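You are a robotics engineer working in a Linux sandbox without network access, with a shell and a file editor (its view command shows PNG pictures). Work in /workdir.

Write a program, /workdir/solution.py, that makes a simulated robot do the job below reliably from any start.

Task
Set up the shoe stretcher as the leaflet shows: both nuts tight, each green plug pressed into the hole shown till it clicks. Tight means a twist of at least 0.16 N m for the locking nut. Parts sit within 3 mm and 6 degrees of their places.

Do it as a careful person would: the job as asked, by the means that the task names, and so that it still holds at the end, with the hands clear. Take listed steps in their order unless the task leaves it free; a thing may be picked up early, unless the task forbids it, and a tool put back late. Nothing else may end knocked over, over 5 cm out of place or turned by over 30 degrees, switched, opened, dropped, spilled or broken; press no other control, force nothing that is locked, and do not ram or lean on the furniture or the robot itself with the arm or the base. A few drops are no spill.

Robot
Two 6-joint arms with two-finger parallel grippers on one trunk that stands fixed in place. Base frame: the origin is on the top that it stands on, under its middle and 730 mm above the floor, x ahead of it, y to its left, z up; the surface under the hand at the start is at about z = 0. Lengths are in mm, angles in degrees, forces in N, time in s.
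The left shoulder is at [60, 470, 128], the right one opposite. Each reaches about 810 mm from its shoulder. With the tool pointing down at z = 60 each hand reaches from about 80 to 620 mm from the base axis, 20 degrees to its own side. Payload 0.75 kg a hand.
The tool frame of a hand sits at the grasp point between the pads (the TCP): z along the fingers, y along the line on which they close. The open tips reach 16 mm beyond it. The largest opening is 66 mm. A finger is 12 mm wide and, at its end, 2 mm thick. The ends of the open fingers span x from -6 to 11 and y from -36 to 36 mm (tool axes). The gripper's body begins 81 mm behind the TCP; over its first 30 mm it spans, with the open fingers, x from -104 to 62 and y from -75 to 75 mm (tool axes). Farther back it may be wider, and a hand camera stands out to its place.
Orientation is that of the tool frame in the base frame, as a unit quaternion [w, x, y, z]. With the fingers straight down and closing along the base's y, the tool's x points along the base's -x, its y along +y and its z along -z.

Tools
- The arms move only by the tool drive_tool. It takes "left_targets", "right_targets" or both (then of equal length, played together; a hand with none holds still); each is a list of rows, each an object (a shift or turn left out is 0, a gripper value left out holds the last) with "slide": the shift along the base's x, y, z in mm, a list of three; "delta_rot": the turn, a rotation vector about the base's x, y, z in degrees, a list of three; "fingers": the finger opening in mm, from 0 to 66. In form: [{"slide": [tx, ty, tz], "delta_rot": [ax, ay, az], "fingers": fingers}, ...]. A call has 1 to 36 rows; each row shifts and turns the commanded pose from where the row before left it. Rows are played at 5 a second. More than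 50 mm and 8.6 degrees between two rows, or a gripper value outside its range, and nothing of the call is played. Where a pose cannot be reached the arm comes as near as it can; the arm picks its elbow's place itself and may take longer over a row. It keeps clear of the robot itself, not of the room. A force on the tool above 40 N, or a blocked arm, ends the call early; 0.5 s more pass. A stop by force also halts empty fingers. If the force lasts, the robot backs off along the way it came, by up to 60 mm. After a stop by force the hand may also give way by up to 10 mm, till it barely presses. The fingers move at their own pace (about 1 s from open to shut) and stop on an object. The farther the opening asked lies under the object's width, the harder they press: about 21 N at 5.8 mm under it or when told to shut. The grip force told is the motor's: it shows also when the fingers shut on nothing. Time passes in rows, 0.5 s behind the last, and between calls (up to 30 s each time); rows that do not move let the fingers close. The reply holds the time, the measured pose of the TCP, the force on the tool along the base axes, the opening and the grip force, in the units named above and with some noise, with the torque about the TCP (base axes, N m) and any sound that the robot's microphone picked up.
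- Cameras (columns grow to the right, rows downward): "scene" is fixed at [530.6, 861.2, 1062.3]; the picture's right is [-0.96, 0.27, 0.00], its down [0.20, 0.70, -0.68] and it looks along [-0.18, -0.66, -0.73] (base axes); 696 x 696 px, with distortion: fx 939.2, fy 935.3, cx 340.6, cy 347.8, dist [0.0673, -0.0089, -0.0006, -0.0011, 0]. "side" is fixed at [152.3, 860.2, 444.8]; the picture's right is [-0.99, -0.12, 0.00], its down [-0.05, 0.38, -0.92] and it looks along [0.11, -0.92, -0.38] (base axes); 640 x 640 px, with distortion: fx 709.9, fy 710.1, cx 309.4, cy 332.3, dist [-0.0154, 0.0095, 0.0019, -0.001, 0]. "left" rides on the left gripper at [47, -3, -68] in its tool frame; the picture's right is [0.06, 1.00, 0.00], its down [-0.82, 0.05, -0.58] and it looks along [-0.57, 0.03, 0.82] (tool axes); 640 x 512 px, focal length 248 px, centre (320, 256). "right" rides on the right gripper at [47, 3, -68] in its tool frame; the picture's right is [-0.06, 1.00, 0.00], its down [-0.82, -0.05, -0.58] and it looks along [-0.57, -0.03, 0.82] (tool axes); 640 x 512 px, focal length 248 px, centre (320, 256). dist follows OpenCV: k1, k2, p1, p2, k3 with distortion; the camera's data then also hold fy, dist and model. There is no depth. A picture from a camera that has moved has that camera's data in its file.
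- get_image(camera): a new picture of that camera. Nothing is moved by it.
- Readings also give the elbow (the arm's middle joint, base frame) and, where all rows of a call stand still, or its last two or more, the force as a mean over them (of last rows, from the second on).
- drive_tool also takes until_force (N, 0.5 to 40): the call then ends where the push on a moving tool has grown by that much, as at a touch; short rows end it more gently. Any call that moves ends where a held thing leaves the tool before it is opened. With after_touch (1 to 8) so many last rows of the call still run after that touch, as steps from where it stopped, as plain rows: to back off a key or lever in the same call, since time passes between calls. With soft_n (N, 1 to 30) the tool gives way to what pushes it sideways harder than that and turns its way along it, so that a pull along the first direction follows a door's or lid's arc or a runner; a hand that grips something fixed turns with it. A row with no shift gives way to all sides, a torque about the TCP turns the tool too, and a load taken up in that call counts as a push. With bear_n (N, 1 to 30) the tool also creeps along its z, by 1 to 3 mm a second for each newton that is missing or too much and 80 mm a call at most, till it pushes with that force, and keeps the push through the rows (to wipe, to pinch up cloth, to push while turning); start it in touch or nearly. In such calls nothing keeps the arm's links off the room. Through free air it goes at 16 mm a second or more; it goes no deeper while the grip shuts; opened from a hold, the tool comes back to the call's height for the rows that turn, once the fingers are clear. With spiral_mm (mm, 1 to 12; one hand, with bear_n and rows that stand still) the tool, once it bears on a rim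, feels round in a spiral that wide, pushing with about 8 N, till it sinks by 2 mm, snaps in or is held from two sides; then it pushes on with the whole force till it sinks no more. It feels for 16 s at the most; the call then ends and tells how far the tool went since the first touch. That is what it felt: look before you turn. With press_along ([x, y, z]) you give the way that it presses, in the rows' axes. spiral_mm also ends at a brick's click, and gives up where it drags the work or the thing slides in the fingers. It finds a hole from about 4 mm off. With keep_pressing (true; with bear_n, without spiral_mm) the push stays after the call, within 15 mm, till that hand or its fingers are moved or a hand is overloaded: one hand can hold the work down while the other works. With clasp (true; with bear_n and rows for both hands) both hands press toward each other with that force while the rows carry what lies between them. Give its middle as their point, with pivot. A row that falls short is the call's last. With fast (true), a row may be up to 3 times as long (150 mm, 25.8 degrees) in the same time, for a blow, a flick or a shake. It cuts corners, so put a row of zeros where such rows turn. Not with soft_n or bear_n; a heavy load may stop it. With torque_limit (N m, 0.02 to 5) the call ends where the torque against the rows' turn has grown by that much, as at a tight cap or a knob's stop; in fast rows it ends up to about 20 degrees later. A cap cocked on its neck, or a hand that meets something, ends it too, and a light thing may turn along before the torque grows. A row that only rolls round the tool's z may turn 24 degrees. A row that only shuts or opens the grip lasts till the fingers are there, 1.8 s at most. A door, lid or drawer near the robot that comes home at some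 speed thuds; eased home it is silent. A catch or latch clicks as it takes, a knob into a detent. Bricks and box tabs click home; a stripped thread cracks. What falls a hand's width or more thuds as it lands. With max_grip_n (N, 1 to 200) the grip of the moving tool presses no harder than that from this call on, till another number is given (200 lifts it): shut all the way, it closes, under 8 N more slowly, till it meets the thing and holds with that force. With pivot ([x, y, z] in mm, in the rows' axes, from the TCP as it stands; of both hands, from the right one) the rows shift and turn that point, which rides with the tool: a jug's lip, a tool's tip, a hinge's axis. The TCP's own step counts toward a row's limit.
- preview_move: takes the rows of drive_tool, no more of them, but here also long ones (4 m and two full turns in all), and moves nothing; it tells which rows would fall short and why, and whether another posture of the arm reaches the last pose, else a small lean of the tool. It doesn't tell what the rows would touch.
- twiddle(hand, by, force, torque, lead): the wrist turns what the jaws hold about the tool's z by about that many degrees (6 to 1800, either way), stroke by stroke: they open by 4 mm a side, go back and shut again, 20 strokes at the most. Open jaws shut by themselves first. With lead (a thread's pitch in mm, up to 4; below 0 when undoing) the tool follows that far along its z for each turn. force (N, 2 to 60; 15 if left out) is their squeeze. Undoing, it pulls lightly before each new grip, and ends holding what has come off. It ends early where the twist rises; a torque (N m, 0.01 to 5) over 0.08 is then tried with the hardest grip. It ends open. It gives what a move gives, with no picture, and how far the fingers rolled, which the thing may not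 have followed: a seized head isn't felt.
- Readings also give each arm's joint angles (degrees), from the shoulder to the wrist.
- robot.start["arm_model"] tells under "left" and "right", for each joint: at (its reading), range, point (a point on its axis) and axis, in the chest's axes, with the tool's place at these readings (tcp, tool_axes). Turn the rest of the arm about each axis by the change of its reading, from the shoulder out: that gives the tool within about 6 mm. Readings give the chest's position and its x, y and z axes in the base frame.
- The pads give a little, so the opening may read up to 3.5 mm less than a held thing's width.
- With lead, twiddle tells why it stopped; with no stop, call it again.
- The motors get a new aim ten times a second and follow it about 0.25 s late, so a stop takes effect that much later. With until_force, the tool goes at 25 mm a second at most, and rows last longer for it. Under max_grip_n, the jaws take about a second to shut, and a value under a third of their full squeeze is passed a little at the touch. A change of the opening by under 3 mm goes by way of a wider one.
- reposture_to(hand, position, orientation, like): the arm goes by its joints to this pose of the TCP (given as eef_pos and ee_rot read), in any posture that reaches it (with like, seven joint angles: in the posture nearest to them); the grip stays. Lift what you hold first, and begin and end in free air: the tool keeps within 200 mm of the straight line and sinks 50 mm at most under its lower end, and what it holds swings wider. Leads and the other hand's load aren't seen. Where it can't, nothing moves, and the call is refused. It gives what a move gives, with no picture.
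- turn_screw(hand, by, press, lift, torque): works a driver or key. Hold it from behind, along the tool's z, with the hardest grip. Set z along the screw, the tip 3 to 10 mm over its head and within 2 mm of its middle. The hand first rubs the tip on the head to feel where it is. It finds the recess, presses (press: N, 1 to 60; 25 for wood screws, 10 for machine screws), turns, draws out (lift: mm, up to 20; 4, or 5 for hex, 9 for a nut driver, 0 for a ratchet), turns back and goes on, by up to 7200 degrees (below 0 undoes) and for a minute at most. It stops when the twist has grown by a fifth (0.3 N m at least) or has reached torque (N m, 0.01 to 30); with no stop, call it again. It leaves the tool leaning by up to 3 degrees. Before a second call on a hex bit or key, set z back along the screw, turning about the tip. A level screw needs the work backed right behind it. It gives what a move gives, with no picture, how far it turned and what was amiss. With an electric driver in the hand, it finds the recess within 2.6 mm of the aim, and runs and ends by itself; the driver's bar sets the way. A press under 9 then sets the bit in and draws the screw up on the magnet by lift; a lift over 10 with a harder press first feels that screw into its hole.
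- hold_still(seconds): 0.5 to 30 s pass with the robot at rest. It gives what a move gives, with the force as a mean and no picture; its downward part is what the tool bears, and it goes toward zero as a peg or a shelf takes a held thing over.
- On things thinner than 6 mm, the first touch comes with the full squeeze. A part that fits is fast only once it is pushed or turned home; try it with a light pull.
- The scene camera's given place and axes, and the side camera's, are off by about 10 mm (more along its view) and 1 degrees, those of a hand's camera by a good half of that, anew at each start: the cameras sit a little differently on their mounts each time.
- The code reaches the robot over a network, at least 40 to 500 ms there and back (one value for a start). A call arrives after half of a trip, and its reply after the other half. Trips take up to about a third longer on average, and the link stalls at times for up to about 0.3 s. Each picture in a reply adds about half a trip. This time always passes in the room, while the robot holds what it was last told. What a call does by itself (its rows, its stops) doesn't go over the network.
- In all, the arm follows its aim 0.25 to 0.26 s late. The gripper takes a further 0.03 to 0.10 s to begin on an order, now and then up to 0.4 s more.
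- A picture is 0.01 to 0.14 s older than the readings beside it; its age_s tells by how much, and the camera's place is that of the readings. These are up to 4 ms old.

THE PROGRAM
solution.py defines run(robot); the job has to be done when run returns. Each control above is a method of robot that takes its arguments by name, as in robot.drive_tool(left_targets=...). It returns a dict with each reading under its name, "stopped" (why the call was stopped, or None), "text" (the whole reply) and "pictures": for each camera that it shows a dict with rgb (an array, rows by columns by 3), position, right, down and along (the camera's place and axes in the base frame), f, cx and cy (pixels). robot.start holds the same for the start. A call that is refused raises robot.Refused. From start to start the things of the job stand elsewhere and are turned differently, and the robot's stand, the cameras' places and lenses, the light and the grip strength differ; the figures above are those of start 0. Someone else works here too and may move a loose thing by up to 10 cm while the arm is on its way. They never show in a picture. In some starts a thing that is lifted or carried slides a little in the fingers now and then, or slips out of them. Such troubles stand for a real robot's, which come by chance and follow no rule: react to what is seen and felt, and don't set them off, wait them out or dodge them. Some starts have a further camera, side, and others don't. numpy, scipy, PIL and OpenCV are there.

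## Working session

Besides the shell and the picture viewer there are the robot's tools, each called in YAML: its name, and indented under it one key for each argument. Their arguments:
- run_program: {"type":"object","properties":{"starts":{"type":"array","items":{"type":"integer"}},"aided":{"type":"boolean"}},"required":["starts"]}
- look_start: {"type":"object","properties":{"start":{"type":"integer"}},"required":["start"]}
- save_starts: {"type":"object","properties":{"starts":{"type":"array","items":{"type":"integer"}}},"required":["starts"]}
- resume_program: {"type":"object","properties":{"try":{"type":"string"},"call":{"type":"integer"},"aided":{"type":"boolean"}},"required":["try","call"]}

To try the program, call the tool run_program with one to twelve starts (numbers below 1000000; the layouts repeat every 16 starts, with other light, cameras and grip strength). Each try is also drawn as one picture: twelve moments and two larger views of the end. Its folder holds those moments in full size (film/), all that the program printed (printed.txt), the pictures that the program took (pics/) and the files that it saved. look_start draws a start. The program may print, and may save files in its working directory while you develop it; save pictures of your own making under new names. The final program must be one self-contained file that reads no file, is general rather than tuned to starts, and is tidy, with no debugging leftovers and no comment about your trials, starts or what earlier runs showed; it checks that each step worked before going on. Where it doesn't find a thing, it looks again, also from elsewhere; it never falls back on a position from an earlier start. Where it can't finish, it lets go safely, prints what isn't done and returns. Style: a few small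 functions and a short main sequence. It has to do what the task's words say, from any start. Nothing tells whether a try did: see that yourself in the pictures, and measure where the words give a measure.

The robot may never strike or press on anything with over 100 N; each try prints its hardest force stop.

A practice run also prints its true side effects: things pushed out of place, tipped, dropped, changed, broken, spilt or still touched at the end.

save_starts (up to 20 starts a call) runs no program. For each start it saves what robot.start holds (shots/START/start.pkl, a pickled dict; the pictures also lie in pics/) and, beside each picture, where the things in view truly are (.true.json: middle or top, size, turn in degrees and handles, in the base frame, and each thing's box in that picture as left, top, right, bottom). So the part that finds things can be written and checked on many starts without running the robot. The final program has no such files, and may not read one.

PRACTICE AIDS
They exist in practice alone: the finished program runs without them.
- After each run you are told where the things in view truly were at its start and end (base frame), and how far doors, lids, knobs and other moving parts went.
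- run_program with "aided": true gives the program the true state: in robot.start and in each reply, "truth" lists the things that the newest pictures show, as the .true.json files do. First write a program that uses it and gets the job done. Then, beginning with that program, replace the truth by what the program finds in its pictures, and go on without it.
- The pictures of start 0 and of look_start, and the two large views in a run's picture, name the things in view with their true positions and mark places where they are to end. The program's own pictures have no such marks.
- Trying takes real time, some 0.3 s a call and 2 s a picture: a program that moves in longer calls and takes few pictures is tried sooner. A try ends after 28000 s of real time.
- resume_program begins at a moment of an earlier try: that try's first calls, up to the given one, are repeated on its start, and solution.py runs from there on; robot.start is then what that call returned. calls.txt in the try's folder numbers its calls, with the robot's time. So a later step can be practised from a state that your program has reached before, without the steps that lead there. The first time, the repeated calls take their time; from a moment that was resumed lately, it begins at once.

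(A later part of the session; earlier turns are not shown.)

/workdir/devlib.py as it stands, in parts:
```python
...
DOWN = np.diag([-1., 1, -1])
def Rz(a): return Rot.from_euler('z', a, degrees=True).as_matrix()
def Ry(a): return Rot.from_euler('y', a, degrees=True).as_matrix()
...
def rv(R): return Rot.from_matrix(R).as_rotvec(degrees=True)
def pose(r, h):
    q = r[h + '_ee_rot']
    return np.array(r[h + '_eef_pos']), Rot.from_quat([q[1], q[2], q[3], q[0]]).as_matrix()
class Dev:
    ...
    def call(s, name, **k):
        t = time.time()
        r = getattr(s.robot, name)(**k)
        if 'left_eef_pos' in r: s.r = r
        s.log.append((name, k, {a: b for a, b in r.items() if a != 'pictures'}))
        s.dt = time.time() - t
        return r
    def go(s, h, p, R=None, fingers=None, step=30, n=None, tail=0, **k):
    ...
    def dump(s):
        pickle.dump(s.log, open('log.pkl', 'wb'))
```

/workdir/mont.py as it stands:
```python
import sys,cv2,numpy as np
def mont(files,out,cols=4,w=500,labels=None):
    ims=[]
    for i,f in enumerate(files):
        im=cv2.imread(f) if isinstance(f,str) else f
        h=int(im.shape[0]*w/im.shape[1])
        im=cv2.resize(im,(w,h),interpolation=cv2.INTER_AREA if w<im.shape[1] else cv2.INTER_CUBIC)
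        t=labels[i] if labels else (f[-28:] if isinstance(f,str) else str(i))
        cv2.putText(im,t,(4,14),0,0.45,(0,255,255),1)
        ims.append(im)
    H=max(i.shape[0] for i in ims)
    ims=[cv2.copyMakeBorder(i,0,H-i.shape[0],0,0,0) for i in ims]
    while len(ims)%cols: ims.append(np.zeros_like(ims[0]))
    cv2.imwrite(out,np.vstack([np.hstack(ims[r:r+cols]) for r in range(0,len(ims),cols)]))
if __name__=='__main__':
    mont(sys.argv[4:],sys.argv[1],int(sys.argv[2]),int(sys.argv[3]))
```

View /workdir/tmp/a.png

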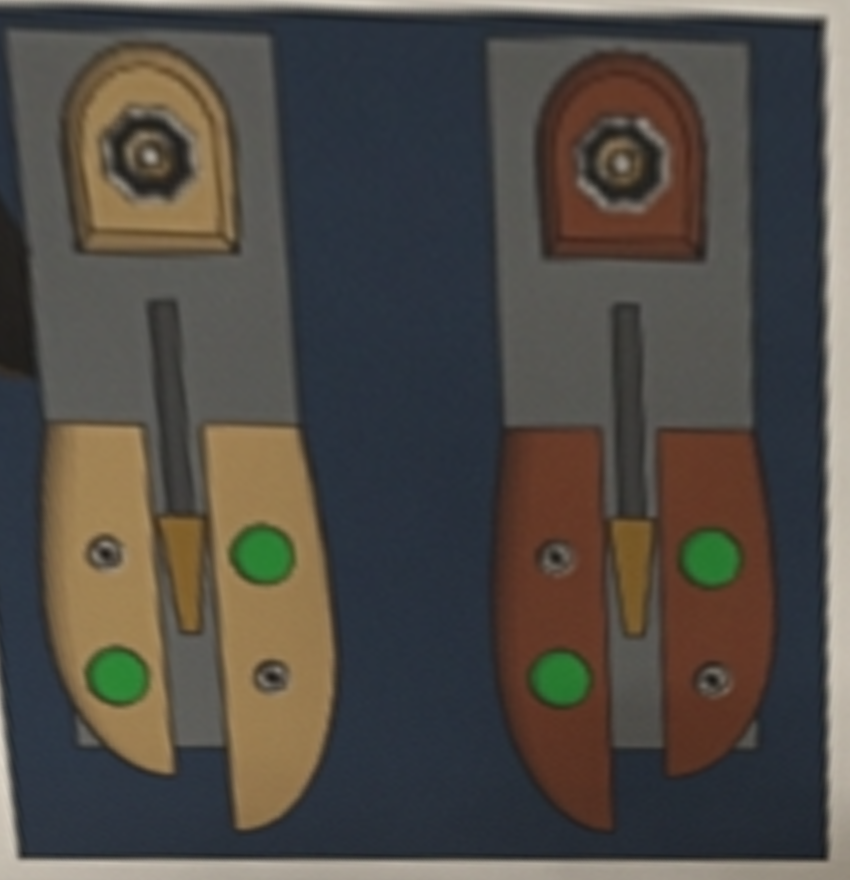

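View /workdir/tmp/b.png

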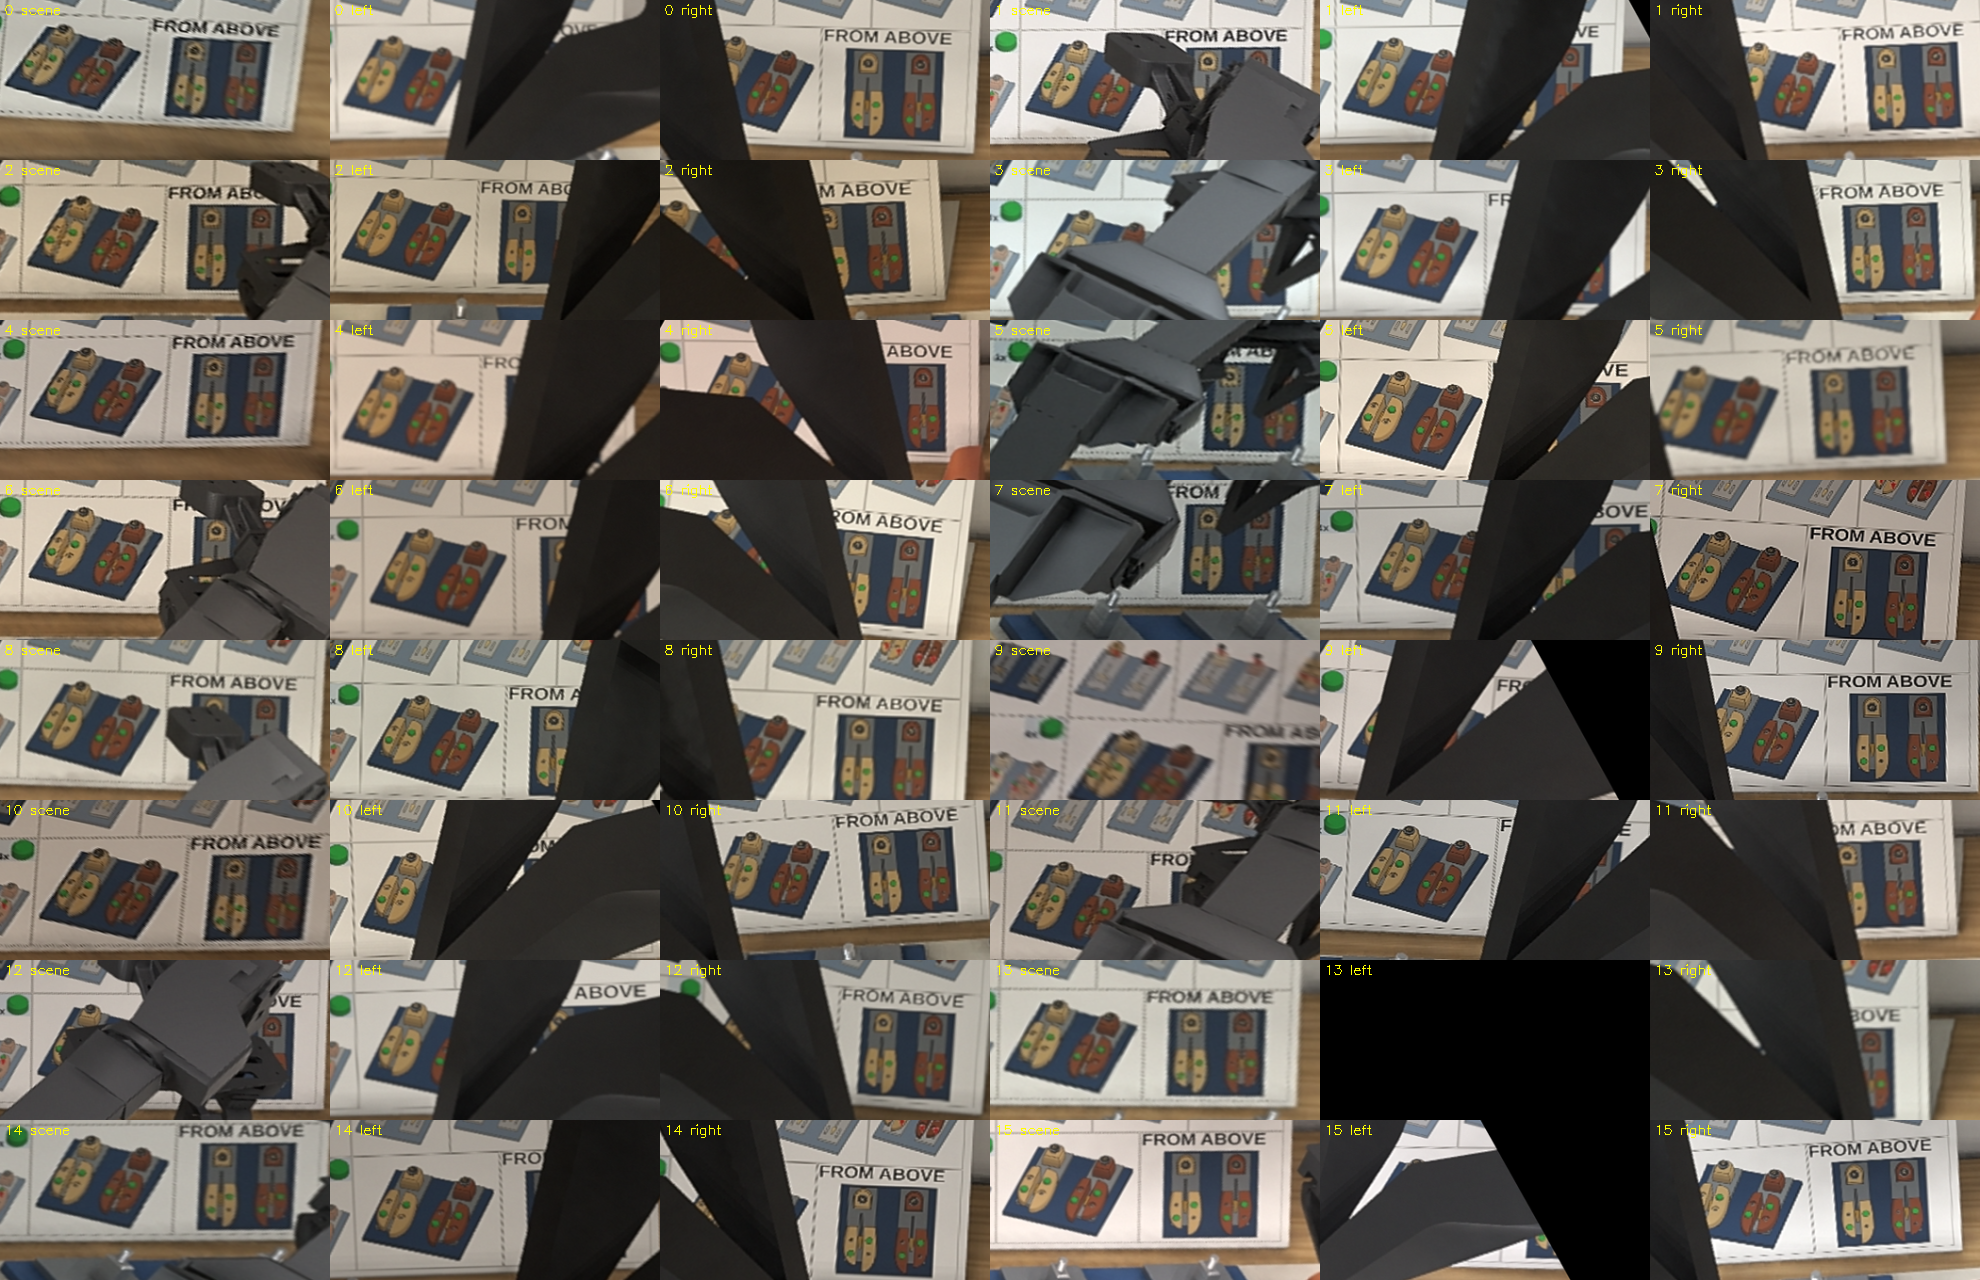

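```bash
cd /workdir
python3 - <<'E'
import pickle,numpy as np
np.set_printoptions(precision=1,suppress=True)
for s in range(16):
    d=pickle.load(open(f'/workdir/shots/{s}/start.pkl','rb'))
    P=d['pictures']
    print(s,d['left_eef_pos'],d['right_eef_pos'],[ (c,P[c]['f'],P[c]['rgb'].shape[:2],'dist' in P[c]) for c in ('left','right')],P['scene']['position'],P['side']['position'],d['chest position'],d['arm_model']['left']['point'][0],d['arm_model']['right']['point'][0])
E
cat > exp.py <<'E'
def view(d, h, tgt, dist, yaw=0, pitch=0, ahead=15):
    "look at tgt from dist; pitch>0 leans the tool forward; ahead = angle of the target from tool z toward camera axis"
    R = Rz(yaw) @ Ry(-pitch) @ DOWN
    a = np.radians(ahead)
    ray = R @ np.array([-np.sin(a), 0, np.cos(a)])
    cam = np.array(tgt) - ray * dist
    p = cam - R @ np.array([47, 0, -68.])
    d.go(h, p, R)
    r = d.call('get_image', camera=h)
    d.log[-1] = (d.log[-1][0], d.log[-1][1], dict(d.log[-1][2], reading={a: b for a, b in d.r.items() if a not in ('pictures', 'truth', 'text')}))
def run(robot):
    d = Dev(robot)
    d.go('left', [300, 300, 256], DOWN)
    h = 'right'
    view(d, h, [350, -55, 40], 260, 0, -15)
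    view(d, h, [330, -130, 40], 170, 0, -15)
    view(d, h, [310, -130, 40], 130, 0, 0)
    view(d, h, [440, -130, 70], 140, 0, -15)
    view(d, h, [440, -130, 70], 140, 0, 25, 25)
    view(d, h, [440, -130, 70], 150, 70, 25, 25)
    view(d, h, [310, -130, 40], 150, 80, 20, 25)
    view(d, h, [350, -55, 40], 260, 80, 10, 25)
    d.go(h, [350, -300, 200], DOWN)
    view(d, h, [412, -410, 40], 130, 0, -15)
    view(d, h, [412, -410, 40], 140, 0, 25, 25)
    view(d, h, [516, -414, 14], 130, 0, -5, 25)
    view(d, h, [516, -414, 14], 130, 66, -5, 25)
    view(d, h, [491, -334, 23], 130, 70, 15, 35)
    d.go(h, [350, -300, 250], DOWN)
    h = 'left'
    view(d, h, [385, 172, 50], 150, 0, -15)
    view(d, h, [385, 172, 50], 150, 0, 20, 25)
    view(d, h, [390, 212, 40], 160, -85, 25, 25)
    view(d, h, [412, 300, 32], 140, -85, 25, 25)
    view(d, h, [180, 142, 10], 115, -60, -10, 25)
    view(d, h, [165, 186, 10], 125, -60, 25, 35)
    d.go(h, [300, 250, 200], DOWN)
    view(d, h, [350, -55, 40], 300, -80, 10, 25)
    d.dump()
E
cat devlib.py exp.py > solution.py
```

```text
0 [341.2, 90.1, 255.9] [313.7, -161.5, 229.9] [('left', 247.7, (512, 640), False), ('right', 247.7, (512, 640), False)] [ 530.6  861.2 1062.3] [152.3 860.2 444.8] [-0.1, 0.2, 128.0] [60.0, 470.0, -48.0] [60.0, -470.0, -48.0]
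1 [333.9, 112.6, 229.1] [300.1, -186.8, 281.4] [('left', 247.7, (512, 640), False), ('right', 247.7, (512, 640), False)] [ -49.5  691.2 1081.6] [-336.7  513.5  358.7] [0.0, -0.0, 128.2] [60.0, 470.0, -48.0] [60.0, -470.0, -48.0]
2 [337.7, 100.0, 228.6] [299.4, -187.2, 282.5] [('left', 247.7, (512, 640), False), ('right', 247.7, (512, 640), False)] [-367.5 1014.6 1359.3] [-285.7  707.6  445.5] [-0.1, 0.0, 128.1] [60.0, 470.0, -48.0] [60.0, -470.0, -48.0]
3 [348.7, 52.8, 228.0] [311.0, -279.5, 294.0] [('left', 247.7, (512, 640), False), ('right', 247.7, (512, 640), False)] [-362.4  804.   873.9] [  25.7  -82.8 1115.1] [0.1, -0.0, 128.1] [60.0, 470.0, -48.0] [60.0, -470.0, -48.0]
4 [284.9, 44.1, 265.8] [342.9, -356.2, 253.2] [('left', 247.7, (512, 640), False), ('right', 247.7, (512, 640), False)] [468.5 568.4 726.6] [-279.2  579.   403.3] [-0.3, -0.1, 127.9] [60.0, 470.0, -48.0] [60.0, -470.0, -48.0]
5 [346.7, 62.5, 228.4] [287.1, -206.6, 319.0] [('left', 247.7, (512, 640), False), ('right', 247.7, (512, 640), False)] [-778.9 1033.7 1022.5] [387.5 854.  335.4] [-0.1, -0.0, 128.0] [60.0, 470.0, -48.0] [60.0, -470.0, -48.0]
6 [346.4, 64.8, 228.4] [342.2, -238.3, 263.5] [('left', 247.7, (512, 640), False), ('right', 247.7, (512, 640), False)] [-222.5  674.5 1163.3] [ 407.2 1182.   561.6] [-0.1, -0.1, 128.0] [60.0, 470.0, -48.0] [60.0, -470.0, -48.0]
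7 [344.1, 76.3, 252.8] [316.6, -154.0, 229.8] [('left', 247.7, (512, 640), False), ('right', 247.7, (512, 640), False)] [-225.6  583.6  625.2] [-191.7  186.5 1338.8] [-0.3, -0.1, 128.1] [60.0, 470.0, -48.0] [60.0, -470.0, -48.0]
8 [287.8, 22.8, 228.1] [273.3, -224.1, 330.0] [('left', 247.7, (512, 640), False), ('right', 247.7, (512, 640), False)] [-274.8  472.2 1259.3] [-502.2 1430.1  449.9] [0.1, 0.1, 128.0] [60.0, 470.0, -48.0] [60.0, -470.0, -48.0]
9 [353.4, 222.2, 229.8] [336.0, -104.6, 228.4] [('left', 247.7, (512, 640), False), ('right', 247.7, (512, 640), False)] [551.2 964.5 935.3] [-593.3  861.1  665.2] [-0.1, -0.0, 128.0] [60.0, 470.0, -48.0] [60.0, -470.0, -48.0]
10 [327.2, 131.9, 258.3] [306.1, -176.8, 289.6] [('left', 247.7, (512, 640), False), ('right', 247.7, (512, 640), False)] [574.  590.5 710.1] [-452.4  929.7  577.9] [-0.1, 0.1, 128.0] [60.0, 470.0, -48.0] [60.0, -470.0, -48.0]
11 [347.3, 60.3, 228.4] [292.3, -299.0, 306.7] [('left', 247.7, (512, 640), False), ('right', 247.7, (512, 640), False)] [-287.2  886.1  839.3] [ -31.   154.2 1030.1] [0.2, 0.1, 128.0] [60.0, 470.0, -48.0] [60.0, -470.0, -48.0]
12 [345.9, 65.6, 228.6] [308.6, -281.3, 276.1] [('left', 247.7, (512, 640), False), ('right', 247.7, (512, 640), False)] [-105.9  406.2  874. ] [-354.5  921.8  647.8] [0.0, 0.0, 127.9] [60.0, 470.0, -48.0] [60.0, -470.0, -48.0]
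13 [395.2, 469.7, 203.2] [285.5, -391.1, 343.7] [('left', 247.7, (512, 640), False), ('right', 247.7, (512, 640), False)] [-213.7  543.6  828.2] [194.3 902.7 443.7] [0.0, -0.0, 127.8] [60.0, 470.0, -48.0] [60.0, -470.0, -48.0]
14 [287.9, 12.8, 228.2] [325.9, -260.9, 291.2] [('left', 247.7, (512, 640), False), ('right', 247.7, (512, 640), False)] [-236.8  873.4  878.4] [ 417.2 1141.6  436.1] [0.1, -0.1, 128.1] [60.0, 470.0, -48.0] [60.0, -470.0, -48.0]
15 [400.8, 271.1, 229.8] [334.3, -111.8, 229.2] [('left', 247.7, (512, 640), False), ('right', 247.7, (512, 640), False)] [-259.6  480.1  905.1] [163.4 922.7 549.6] [0.0, -0.2, 128.0] [60.0, 470.0, -48.0] [60.0, -470.0, -48.0]
```

run_program:
  starts: [0]

```text
start 0: the program ran to its end; ended at 48 s after 44 calls; force stops 0; side effects: none; picture: runs/004_start0/film.png
truly, at the start (base frame, mm): long pale toe block middle [380.0, 133.0, 38.0], turned -90.0 degrees; short pale toe block middle [390.0, 212.0, 38.0], turned -90.0 degrees; pale heel block middle [412.0, 300.0, 32.0], turned -90.0 degrees; long dark toe block middle [139.0, -234.0, 33.0], turned -82.0 degrees; short dark toe block middle [390.0, -322.0, 38.0], turned -90.0 degrees; dark heel block middle [412.0, -410.0, 32.0], turned -90.0 degrees; bunion plug middle [482.0, 210.0, 23.0], turned 95.0 degrees; bunion plug middle [165.0, 186.0, 11.0], turned 116.0 degrees; locking nut middle [180.0, 142.0, 8.0], turned -101.0 degrees; bunion plug middle [491.0, -334.0, 23.0], turned 74.0 degrees; bunion plug middle [415.0, -243.0, 23.0], turned 70.0 degrees; locking nut middle [516.0, -414.0, 14.0], turned 66.0 degrees; shoe stretcher bed middle [350.0, -55.0, 53.0], turned -90.0 degrees; cream work board middle [350.0, -55.0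, 12.0], turned -90.0 degrees; shoe stretcher leaflet middle [628.0, -26.0, 133.0], turned -92.0 degrees
truly, at the end (base frame, mm): long pale toe block middle [380.0, 133.0, 38.0], turned -90.0 degrees; short pale toe block middle [390.0, 212.0, 38.0], turned -90.0 degrees; pale heel block middle [409.0, 298.0, 32.0], turned -91.0 degrees; long dark toe block middle [139.0, -234.0, 33.0], turned -82.0 degrees; short dark toe block middle [390.0, -322.0, 38.0], turned -90.0 degrees; dark heel block middle [412.0, -410.0, 32.0], turned -90.0 degrees; bunion plug middle [482.0, 210.0, 23.0], turned 95.0 degrees; bunion plug middle [165.0, 186.0, 11.0], turned 116.0 degrees; locking nut middle [180.0, 142.0, 8.0], turned -101.0 degrees; bunion plug middle [491.0, -334.0, 23.0], turned 74.0 degrees; bunion plug middle [415.0, -243.0, 23.0], turned 71.0 degrees; locking nut middle [516.0, -414.0, 14.0], turned 66.0 degrees; shoe stretcher bed middle [350.0, -55.0, 53.0], turned -90.0 degrees; cream work board middle [350.0, -55.0, 12.0], turned -90.0 degrees; shoe stretcher leaflet middle [628.0, -26.0, 133.0], turned -92.0 degrees
-0.7  0.8 -0.1] F [8.5, 7.9, 0.6] stop None t 5.7 real 1.1 []
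go right [ 323.4 -130.    97.6] err [-2.1  3.9  4.6] [0.  0.3 0.5] F [6.4, 7.1, 0.0] stop None t 6.8 real 0.8 []
go right [ 467.8 -130.   132.2] err [ 1.7 -3.9  7.5] [ 0.7 -1.  -0.3] F [-11.0, -7.5, -2.6] stop None t 8.6 real 1.4 []
go right [ 404.1 -130.   118.2] err [ -2.4   0.6 -10.8] [-0.7  1.   0.3] F [5.5, 7.8, -0.7] stop None t 10.5 real 1.2 []
go right [ 425.1 -170.9  124.7] err [-2.9 -2.   7.5] [1.2 1.6 0.2] F [-6.0, -3.4, -1.1] stop None t 13.0 real 1.7 []
go right [ 303.3 -168.1   98.2] err [ 4.2  0.9 -3.6] [-0.3  0.5  0. ] F [4.7, 4.2, -1.8] stop None t 14.9 real 1.3 []
go right [ 334.2 -144.7  194.2] err [-2.6  0.4  4.8] [ 0.5 -0.4 -0. ] F [-4.6, -5.6, -2.5] stop None t 16.3 real 1.2 []
go right [ 350. -300.  200.] err [ 5.7  3.1 -1.1] [-1.3  0.5  0.8] F [6.7, 4.0, 0.9] stop None t 19.2 real 2.0 []
go right [ 439.8 -410.    92.2] err [-5.4 -3.2  3.5] [ 0.  -0.2 -0.7] F [-7.5, -1.2, -1.8] stop None t 21.0 real 2.1 []
go right [ 376.1 -410.    88.2] err [ 2.   2.  -1.3] [0.2 0.4 0. ] F [6.5, 1.2, -1.2] stop None t 22.6 real 1.1 []
go right [ 512.4 -414.    64.3] err [-3.7 -0.4 -2.3] [-0.1 -0.6  0.3] F [-7.4, -1.3, -0.1] stop None t 24.3 real 1.2 []
go right [ 514.5 -417.3   64.3] err [ 1.5 -1.1  0.2] [ 0.9  1.  -0.4] F [2.0, 0.9, 0.2] stop None t 26.8 real 1.8 []
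go right [ 478.5 -368.4   53. ] err [-0.2 -0.  -3.5] [-0.7  1.   0.2] F [8.3, 1.7, -1.8] stop None t 28.0 real 0.9 []
go right [ 350. -300.  250.] err [ 2.4  2.2 -0.4] [-2.7  0.3  0.6] F [-0.2, 0.8, -3.0] stop None t 30.5 real 1.7 []
go left [412.8 172.  122.2] err [-4.3  5.8 -2.6] [ 0.1 -0.2  0.2] F [-7.8, 6.6, -2.0] stop None t 32.6 real 3.0 []
go left [346.4 172.  108.2] err [ 1.9 -3.8 -4.1] [ 0.6  0.5 -0.1] F [5.3, -7.1, 0.1] stop None t 34.3 real 1.2 []
go left [385.5 263.  101.1] err [-2.4 -1.   3.4] [-0.8  1.8 -0.4] F [-6.4, 2.3, -0.8] stop None t 37.2 real 2.3 []
go left [408.9 335.8  80.2] err [ 5.7 -0.7  6.3] [-0.3 -0.7 -0.4] F [1.3, -0.4, 2.5] stop None t 38.4 real 1.1 []
go left [182.4 137.9  46. ] err [-0.1  2.2 -4. ] [ 0.7 -0.2 -0. ] F [-2.3, 6.0, -0.5] stop None t 41.3 real 2.2 []
go left [146.5 218.   30.7] err [-1.3 -0.1  0.5] [0.1 0.3 0.4] F [2.1, -4.6, -1.0] stop None t 43.0 real 1.5 []
go left [300. 250. 200.] err [-2.7 -1.8 -2.9] [ 0.2 -0.7 -0.8] F [-4.1, 3.6, -3.4] stop None t 45.6 real 1.9 []
go left [330.2  57.2 226.9] err [ 2.2  1.2 -4.3] [0.6 1.2 0.8] F [-6.1, 8.9, -4.7] stop None t 48.2 real 1.8 []
```

```bash
cd /workdir; python3 - <<'E'
import cv2,sys,glob
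from mont import mont
fs=sorted(glob.glob('runs/004_start0/pics/*.png'))
fs=[f for f in fs if '000_' not in f]
L=[cv2.rotate(cv2.imread(f),cv2.ROTATE_180) for f in fs]
mont(L[:9],'tmp/a.png',3,640,fs[:9])
mont(L[9:],'tmp/b.png',3,640,fs[9:])
E
```

```text
(no output)
```

View /workdir/tmp/a.png

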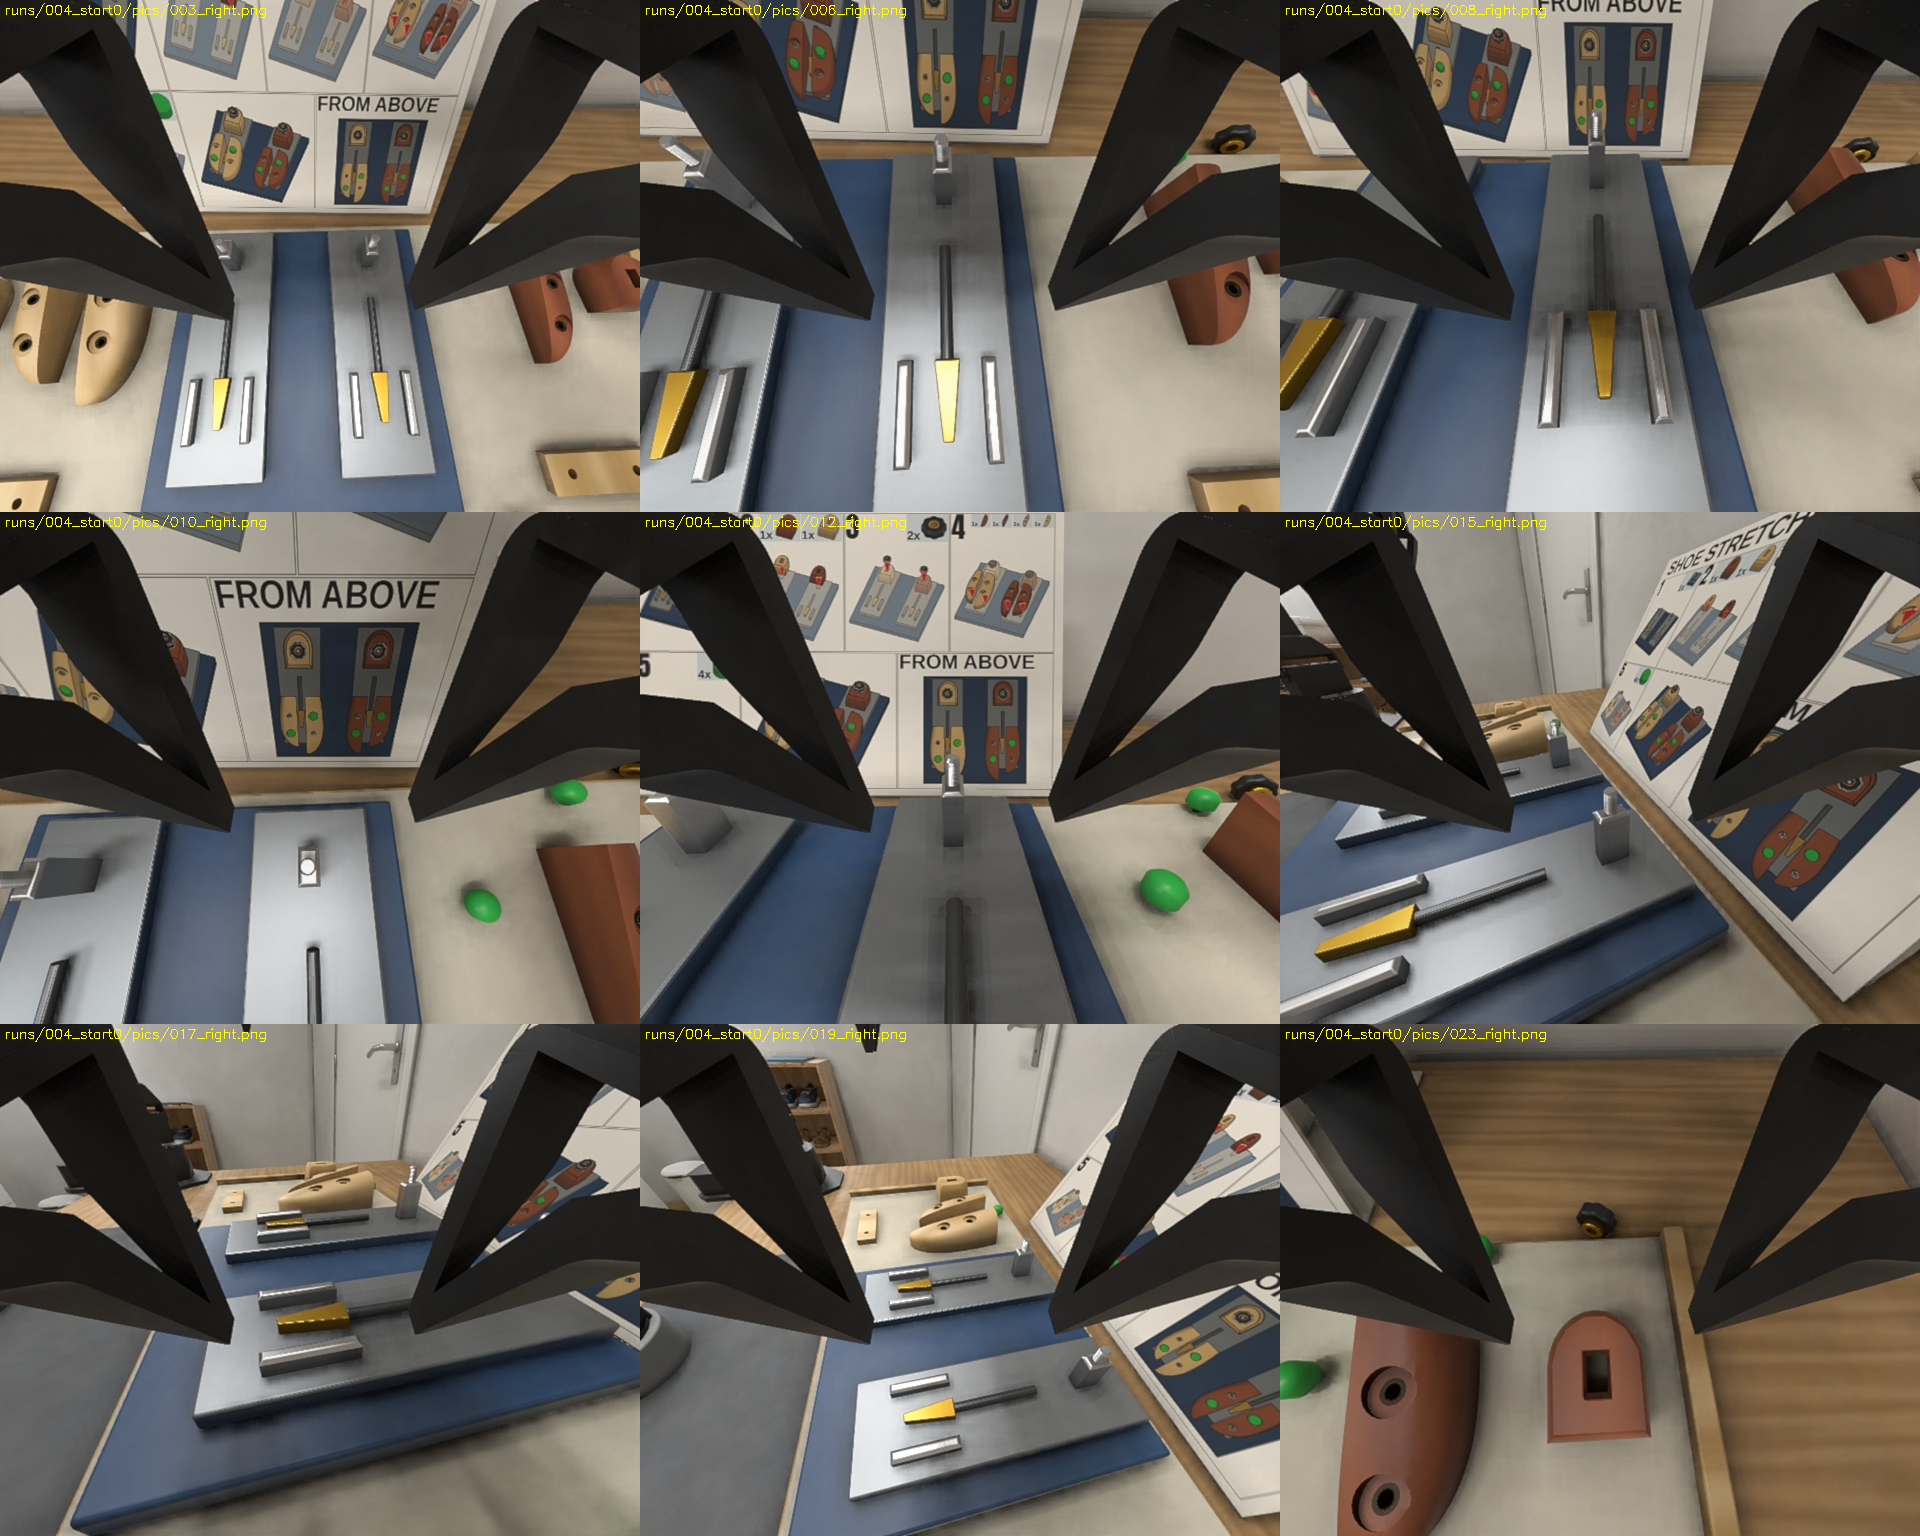

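View /workdir/tmp/b.png

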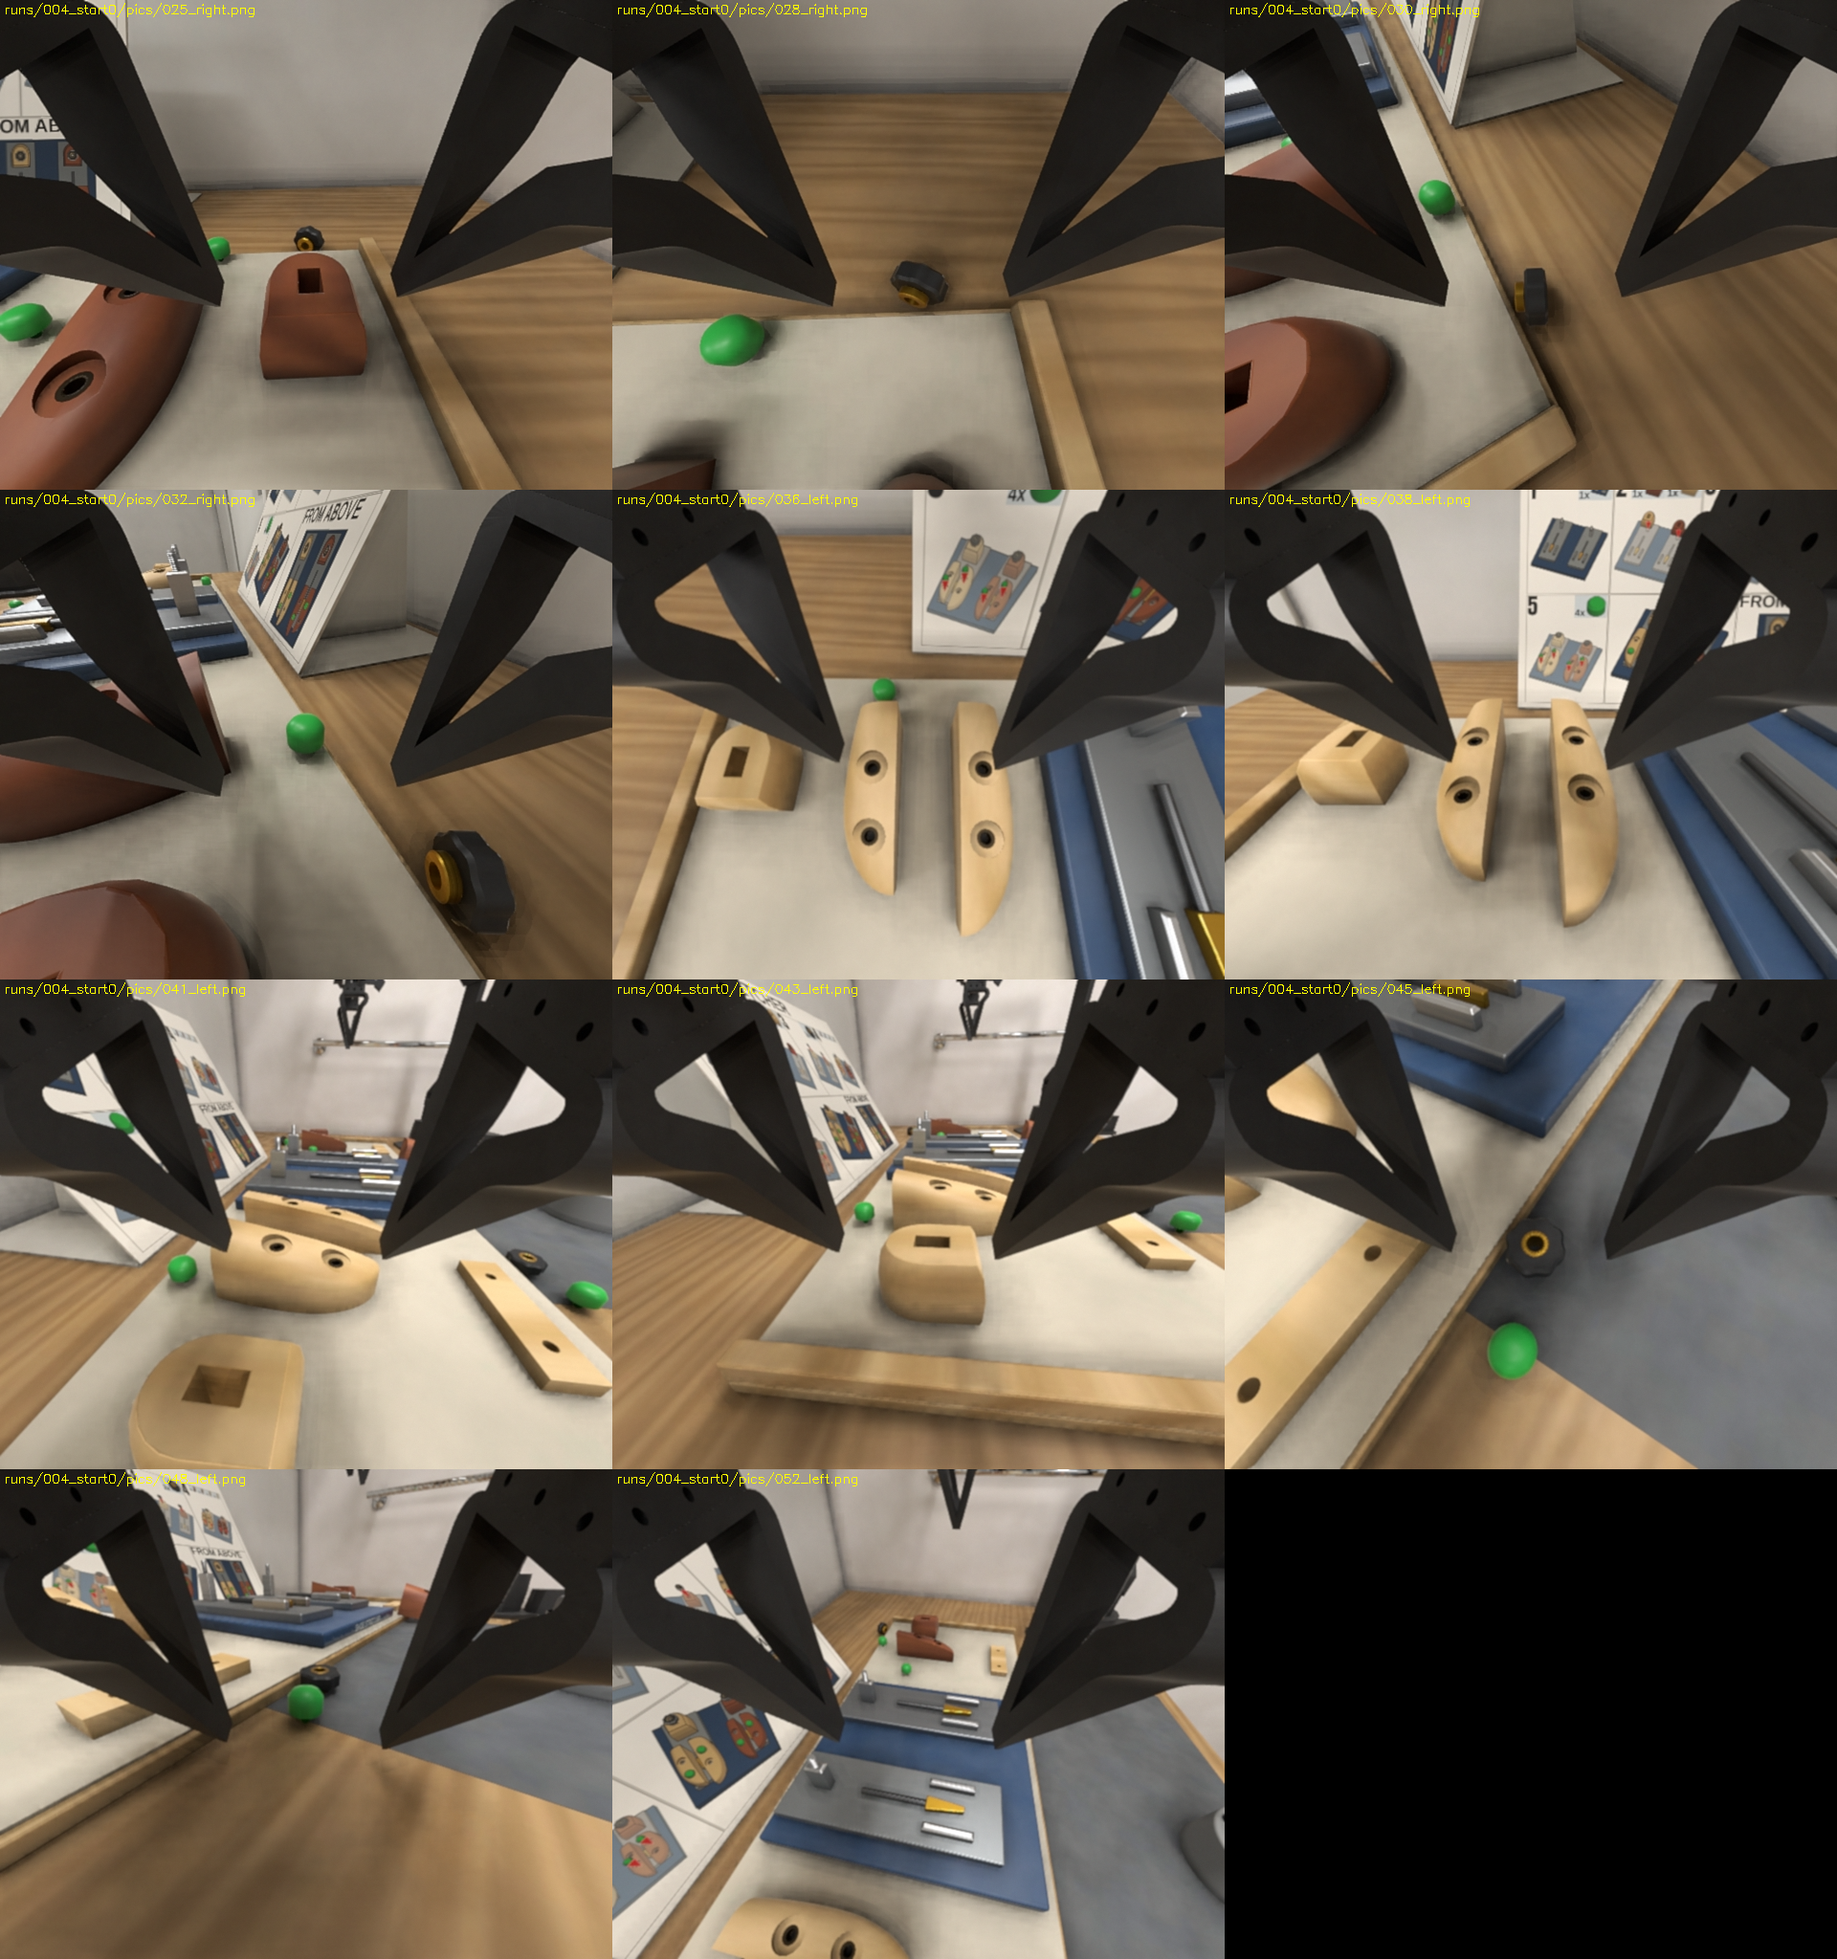

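```bash
cd /workdir
cat > exp.py <<'E'
def snap(d, h, tag=''):
    r = d.call('get_image', camera=h)
    p = r['pictures'][h]
    d.log[-1][2].update(tag=tag, reading={a: b for a, b in d.r.items() if a not in ('pictures', 'truth', 'text')}, pic=p)
def run(robot):
    d = Dev(robot)
    bed = [t for t in robot.start['truth'] if 'bed' in t['name']][0]['centre']
    by = bed[1]
    d.go('right', [330, -380, 256], DOWN)
    for h, s in (('left', 1), ('right', -1)):
        d.go(h, [330, by + s * 280, 200], DOWN)
        d.go(h, [330, by + s * 290, 110], Ry(25) @ DOWN)
        for o in (66, 40, 20, 0):
            d.call('drive_tool', **{h + '_targets': [dict(fingers=o)]})
            d.call('hold_still', seconds=0.5)
            snap(d, h, 'fingers')
        d.go(h, [330, by + s * 200, 200], DOWN, fingers=66)
        for p, yaw, pitch in [([330, s * 100, 220], 0, 0), ([300, s * 70, 130], 0, 0), ([400, s * 70, 140], 0, 10), ([300, -s * 60, 130], 0, 0), ([300, s * 70, 130], -s * 60, 0),
                              ([350, s * 170, 130], -s * 80, -15), ([200, s * 20, 110], 0, -15), ([440, s * 40, 150], -s * 120, 0), ([300, 0, 150], s * 50, 20), ([300, s * 70, 130], 0, 0)]:
            d.go(h, np.array(p) + [0, by, 0], Rz(yaw) @ Ry(pitch) @ DOWN, tail=2)
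            snap(d, h, 'bed')
        if h == 'right':
            for step in [[0, 0, 0]] * 2 + [[2, 0, 0]] * 4 + [[-2, 0, 0]] * 5 + [[0, 0, -2]] * 4 + [[0, 0, 2]] * 5 + [[0, 2, 0]] * 4 + [[0, -2, 0]] * 4:
                p0, R0 = pose(d.r, h)
                r = d.call('drive_tool', **{h + '_targets': [dict(slide=step)]})
                p1, R1 = pose(r, h)
                print(step, p1 - p0, p1, rv(R1 @ DOWN.T), r[h + '_force'], r['time_s'])
            r = d.call('hold_still', seconds=3); print(pose(r, h)[0]); print(r['text'][:100])
        d.go(h, [330, s * 380, 256], DOWN)
    d.dump()
E
cat devlib.py exp.py > solution.py
```

```text
(no output)
```

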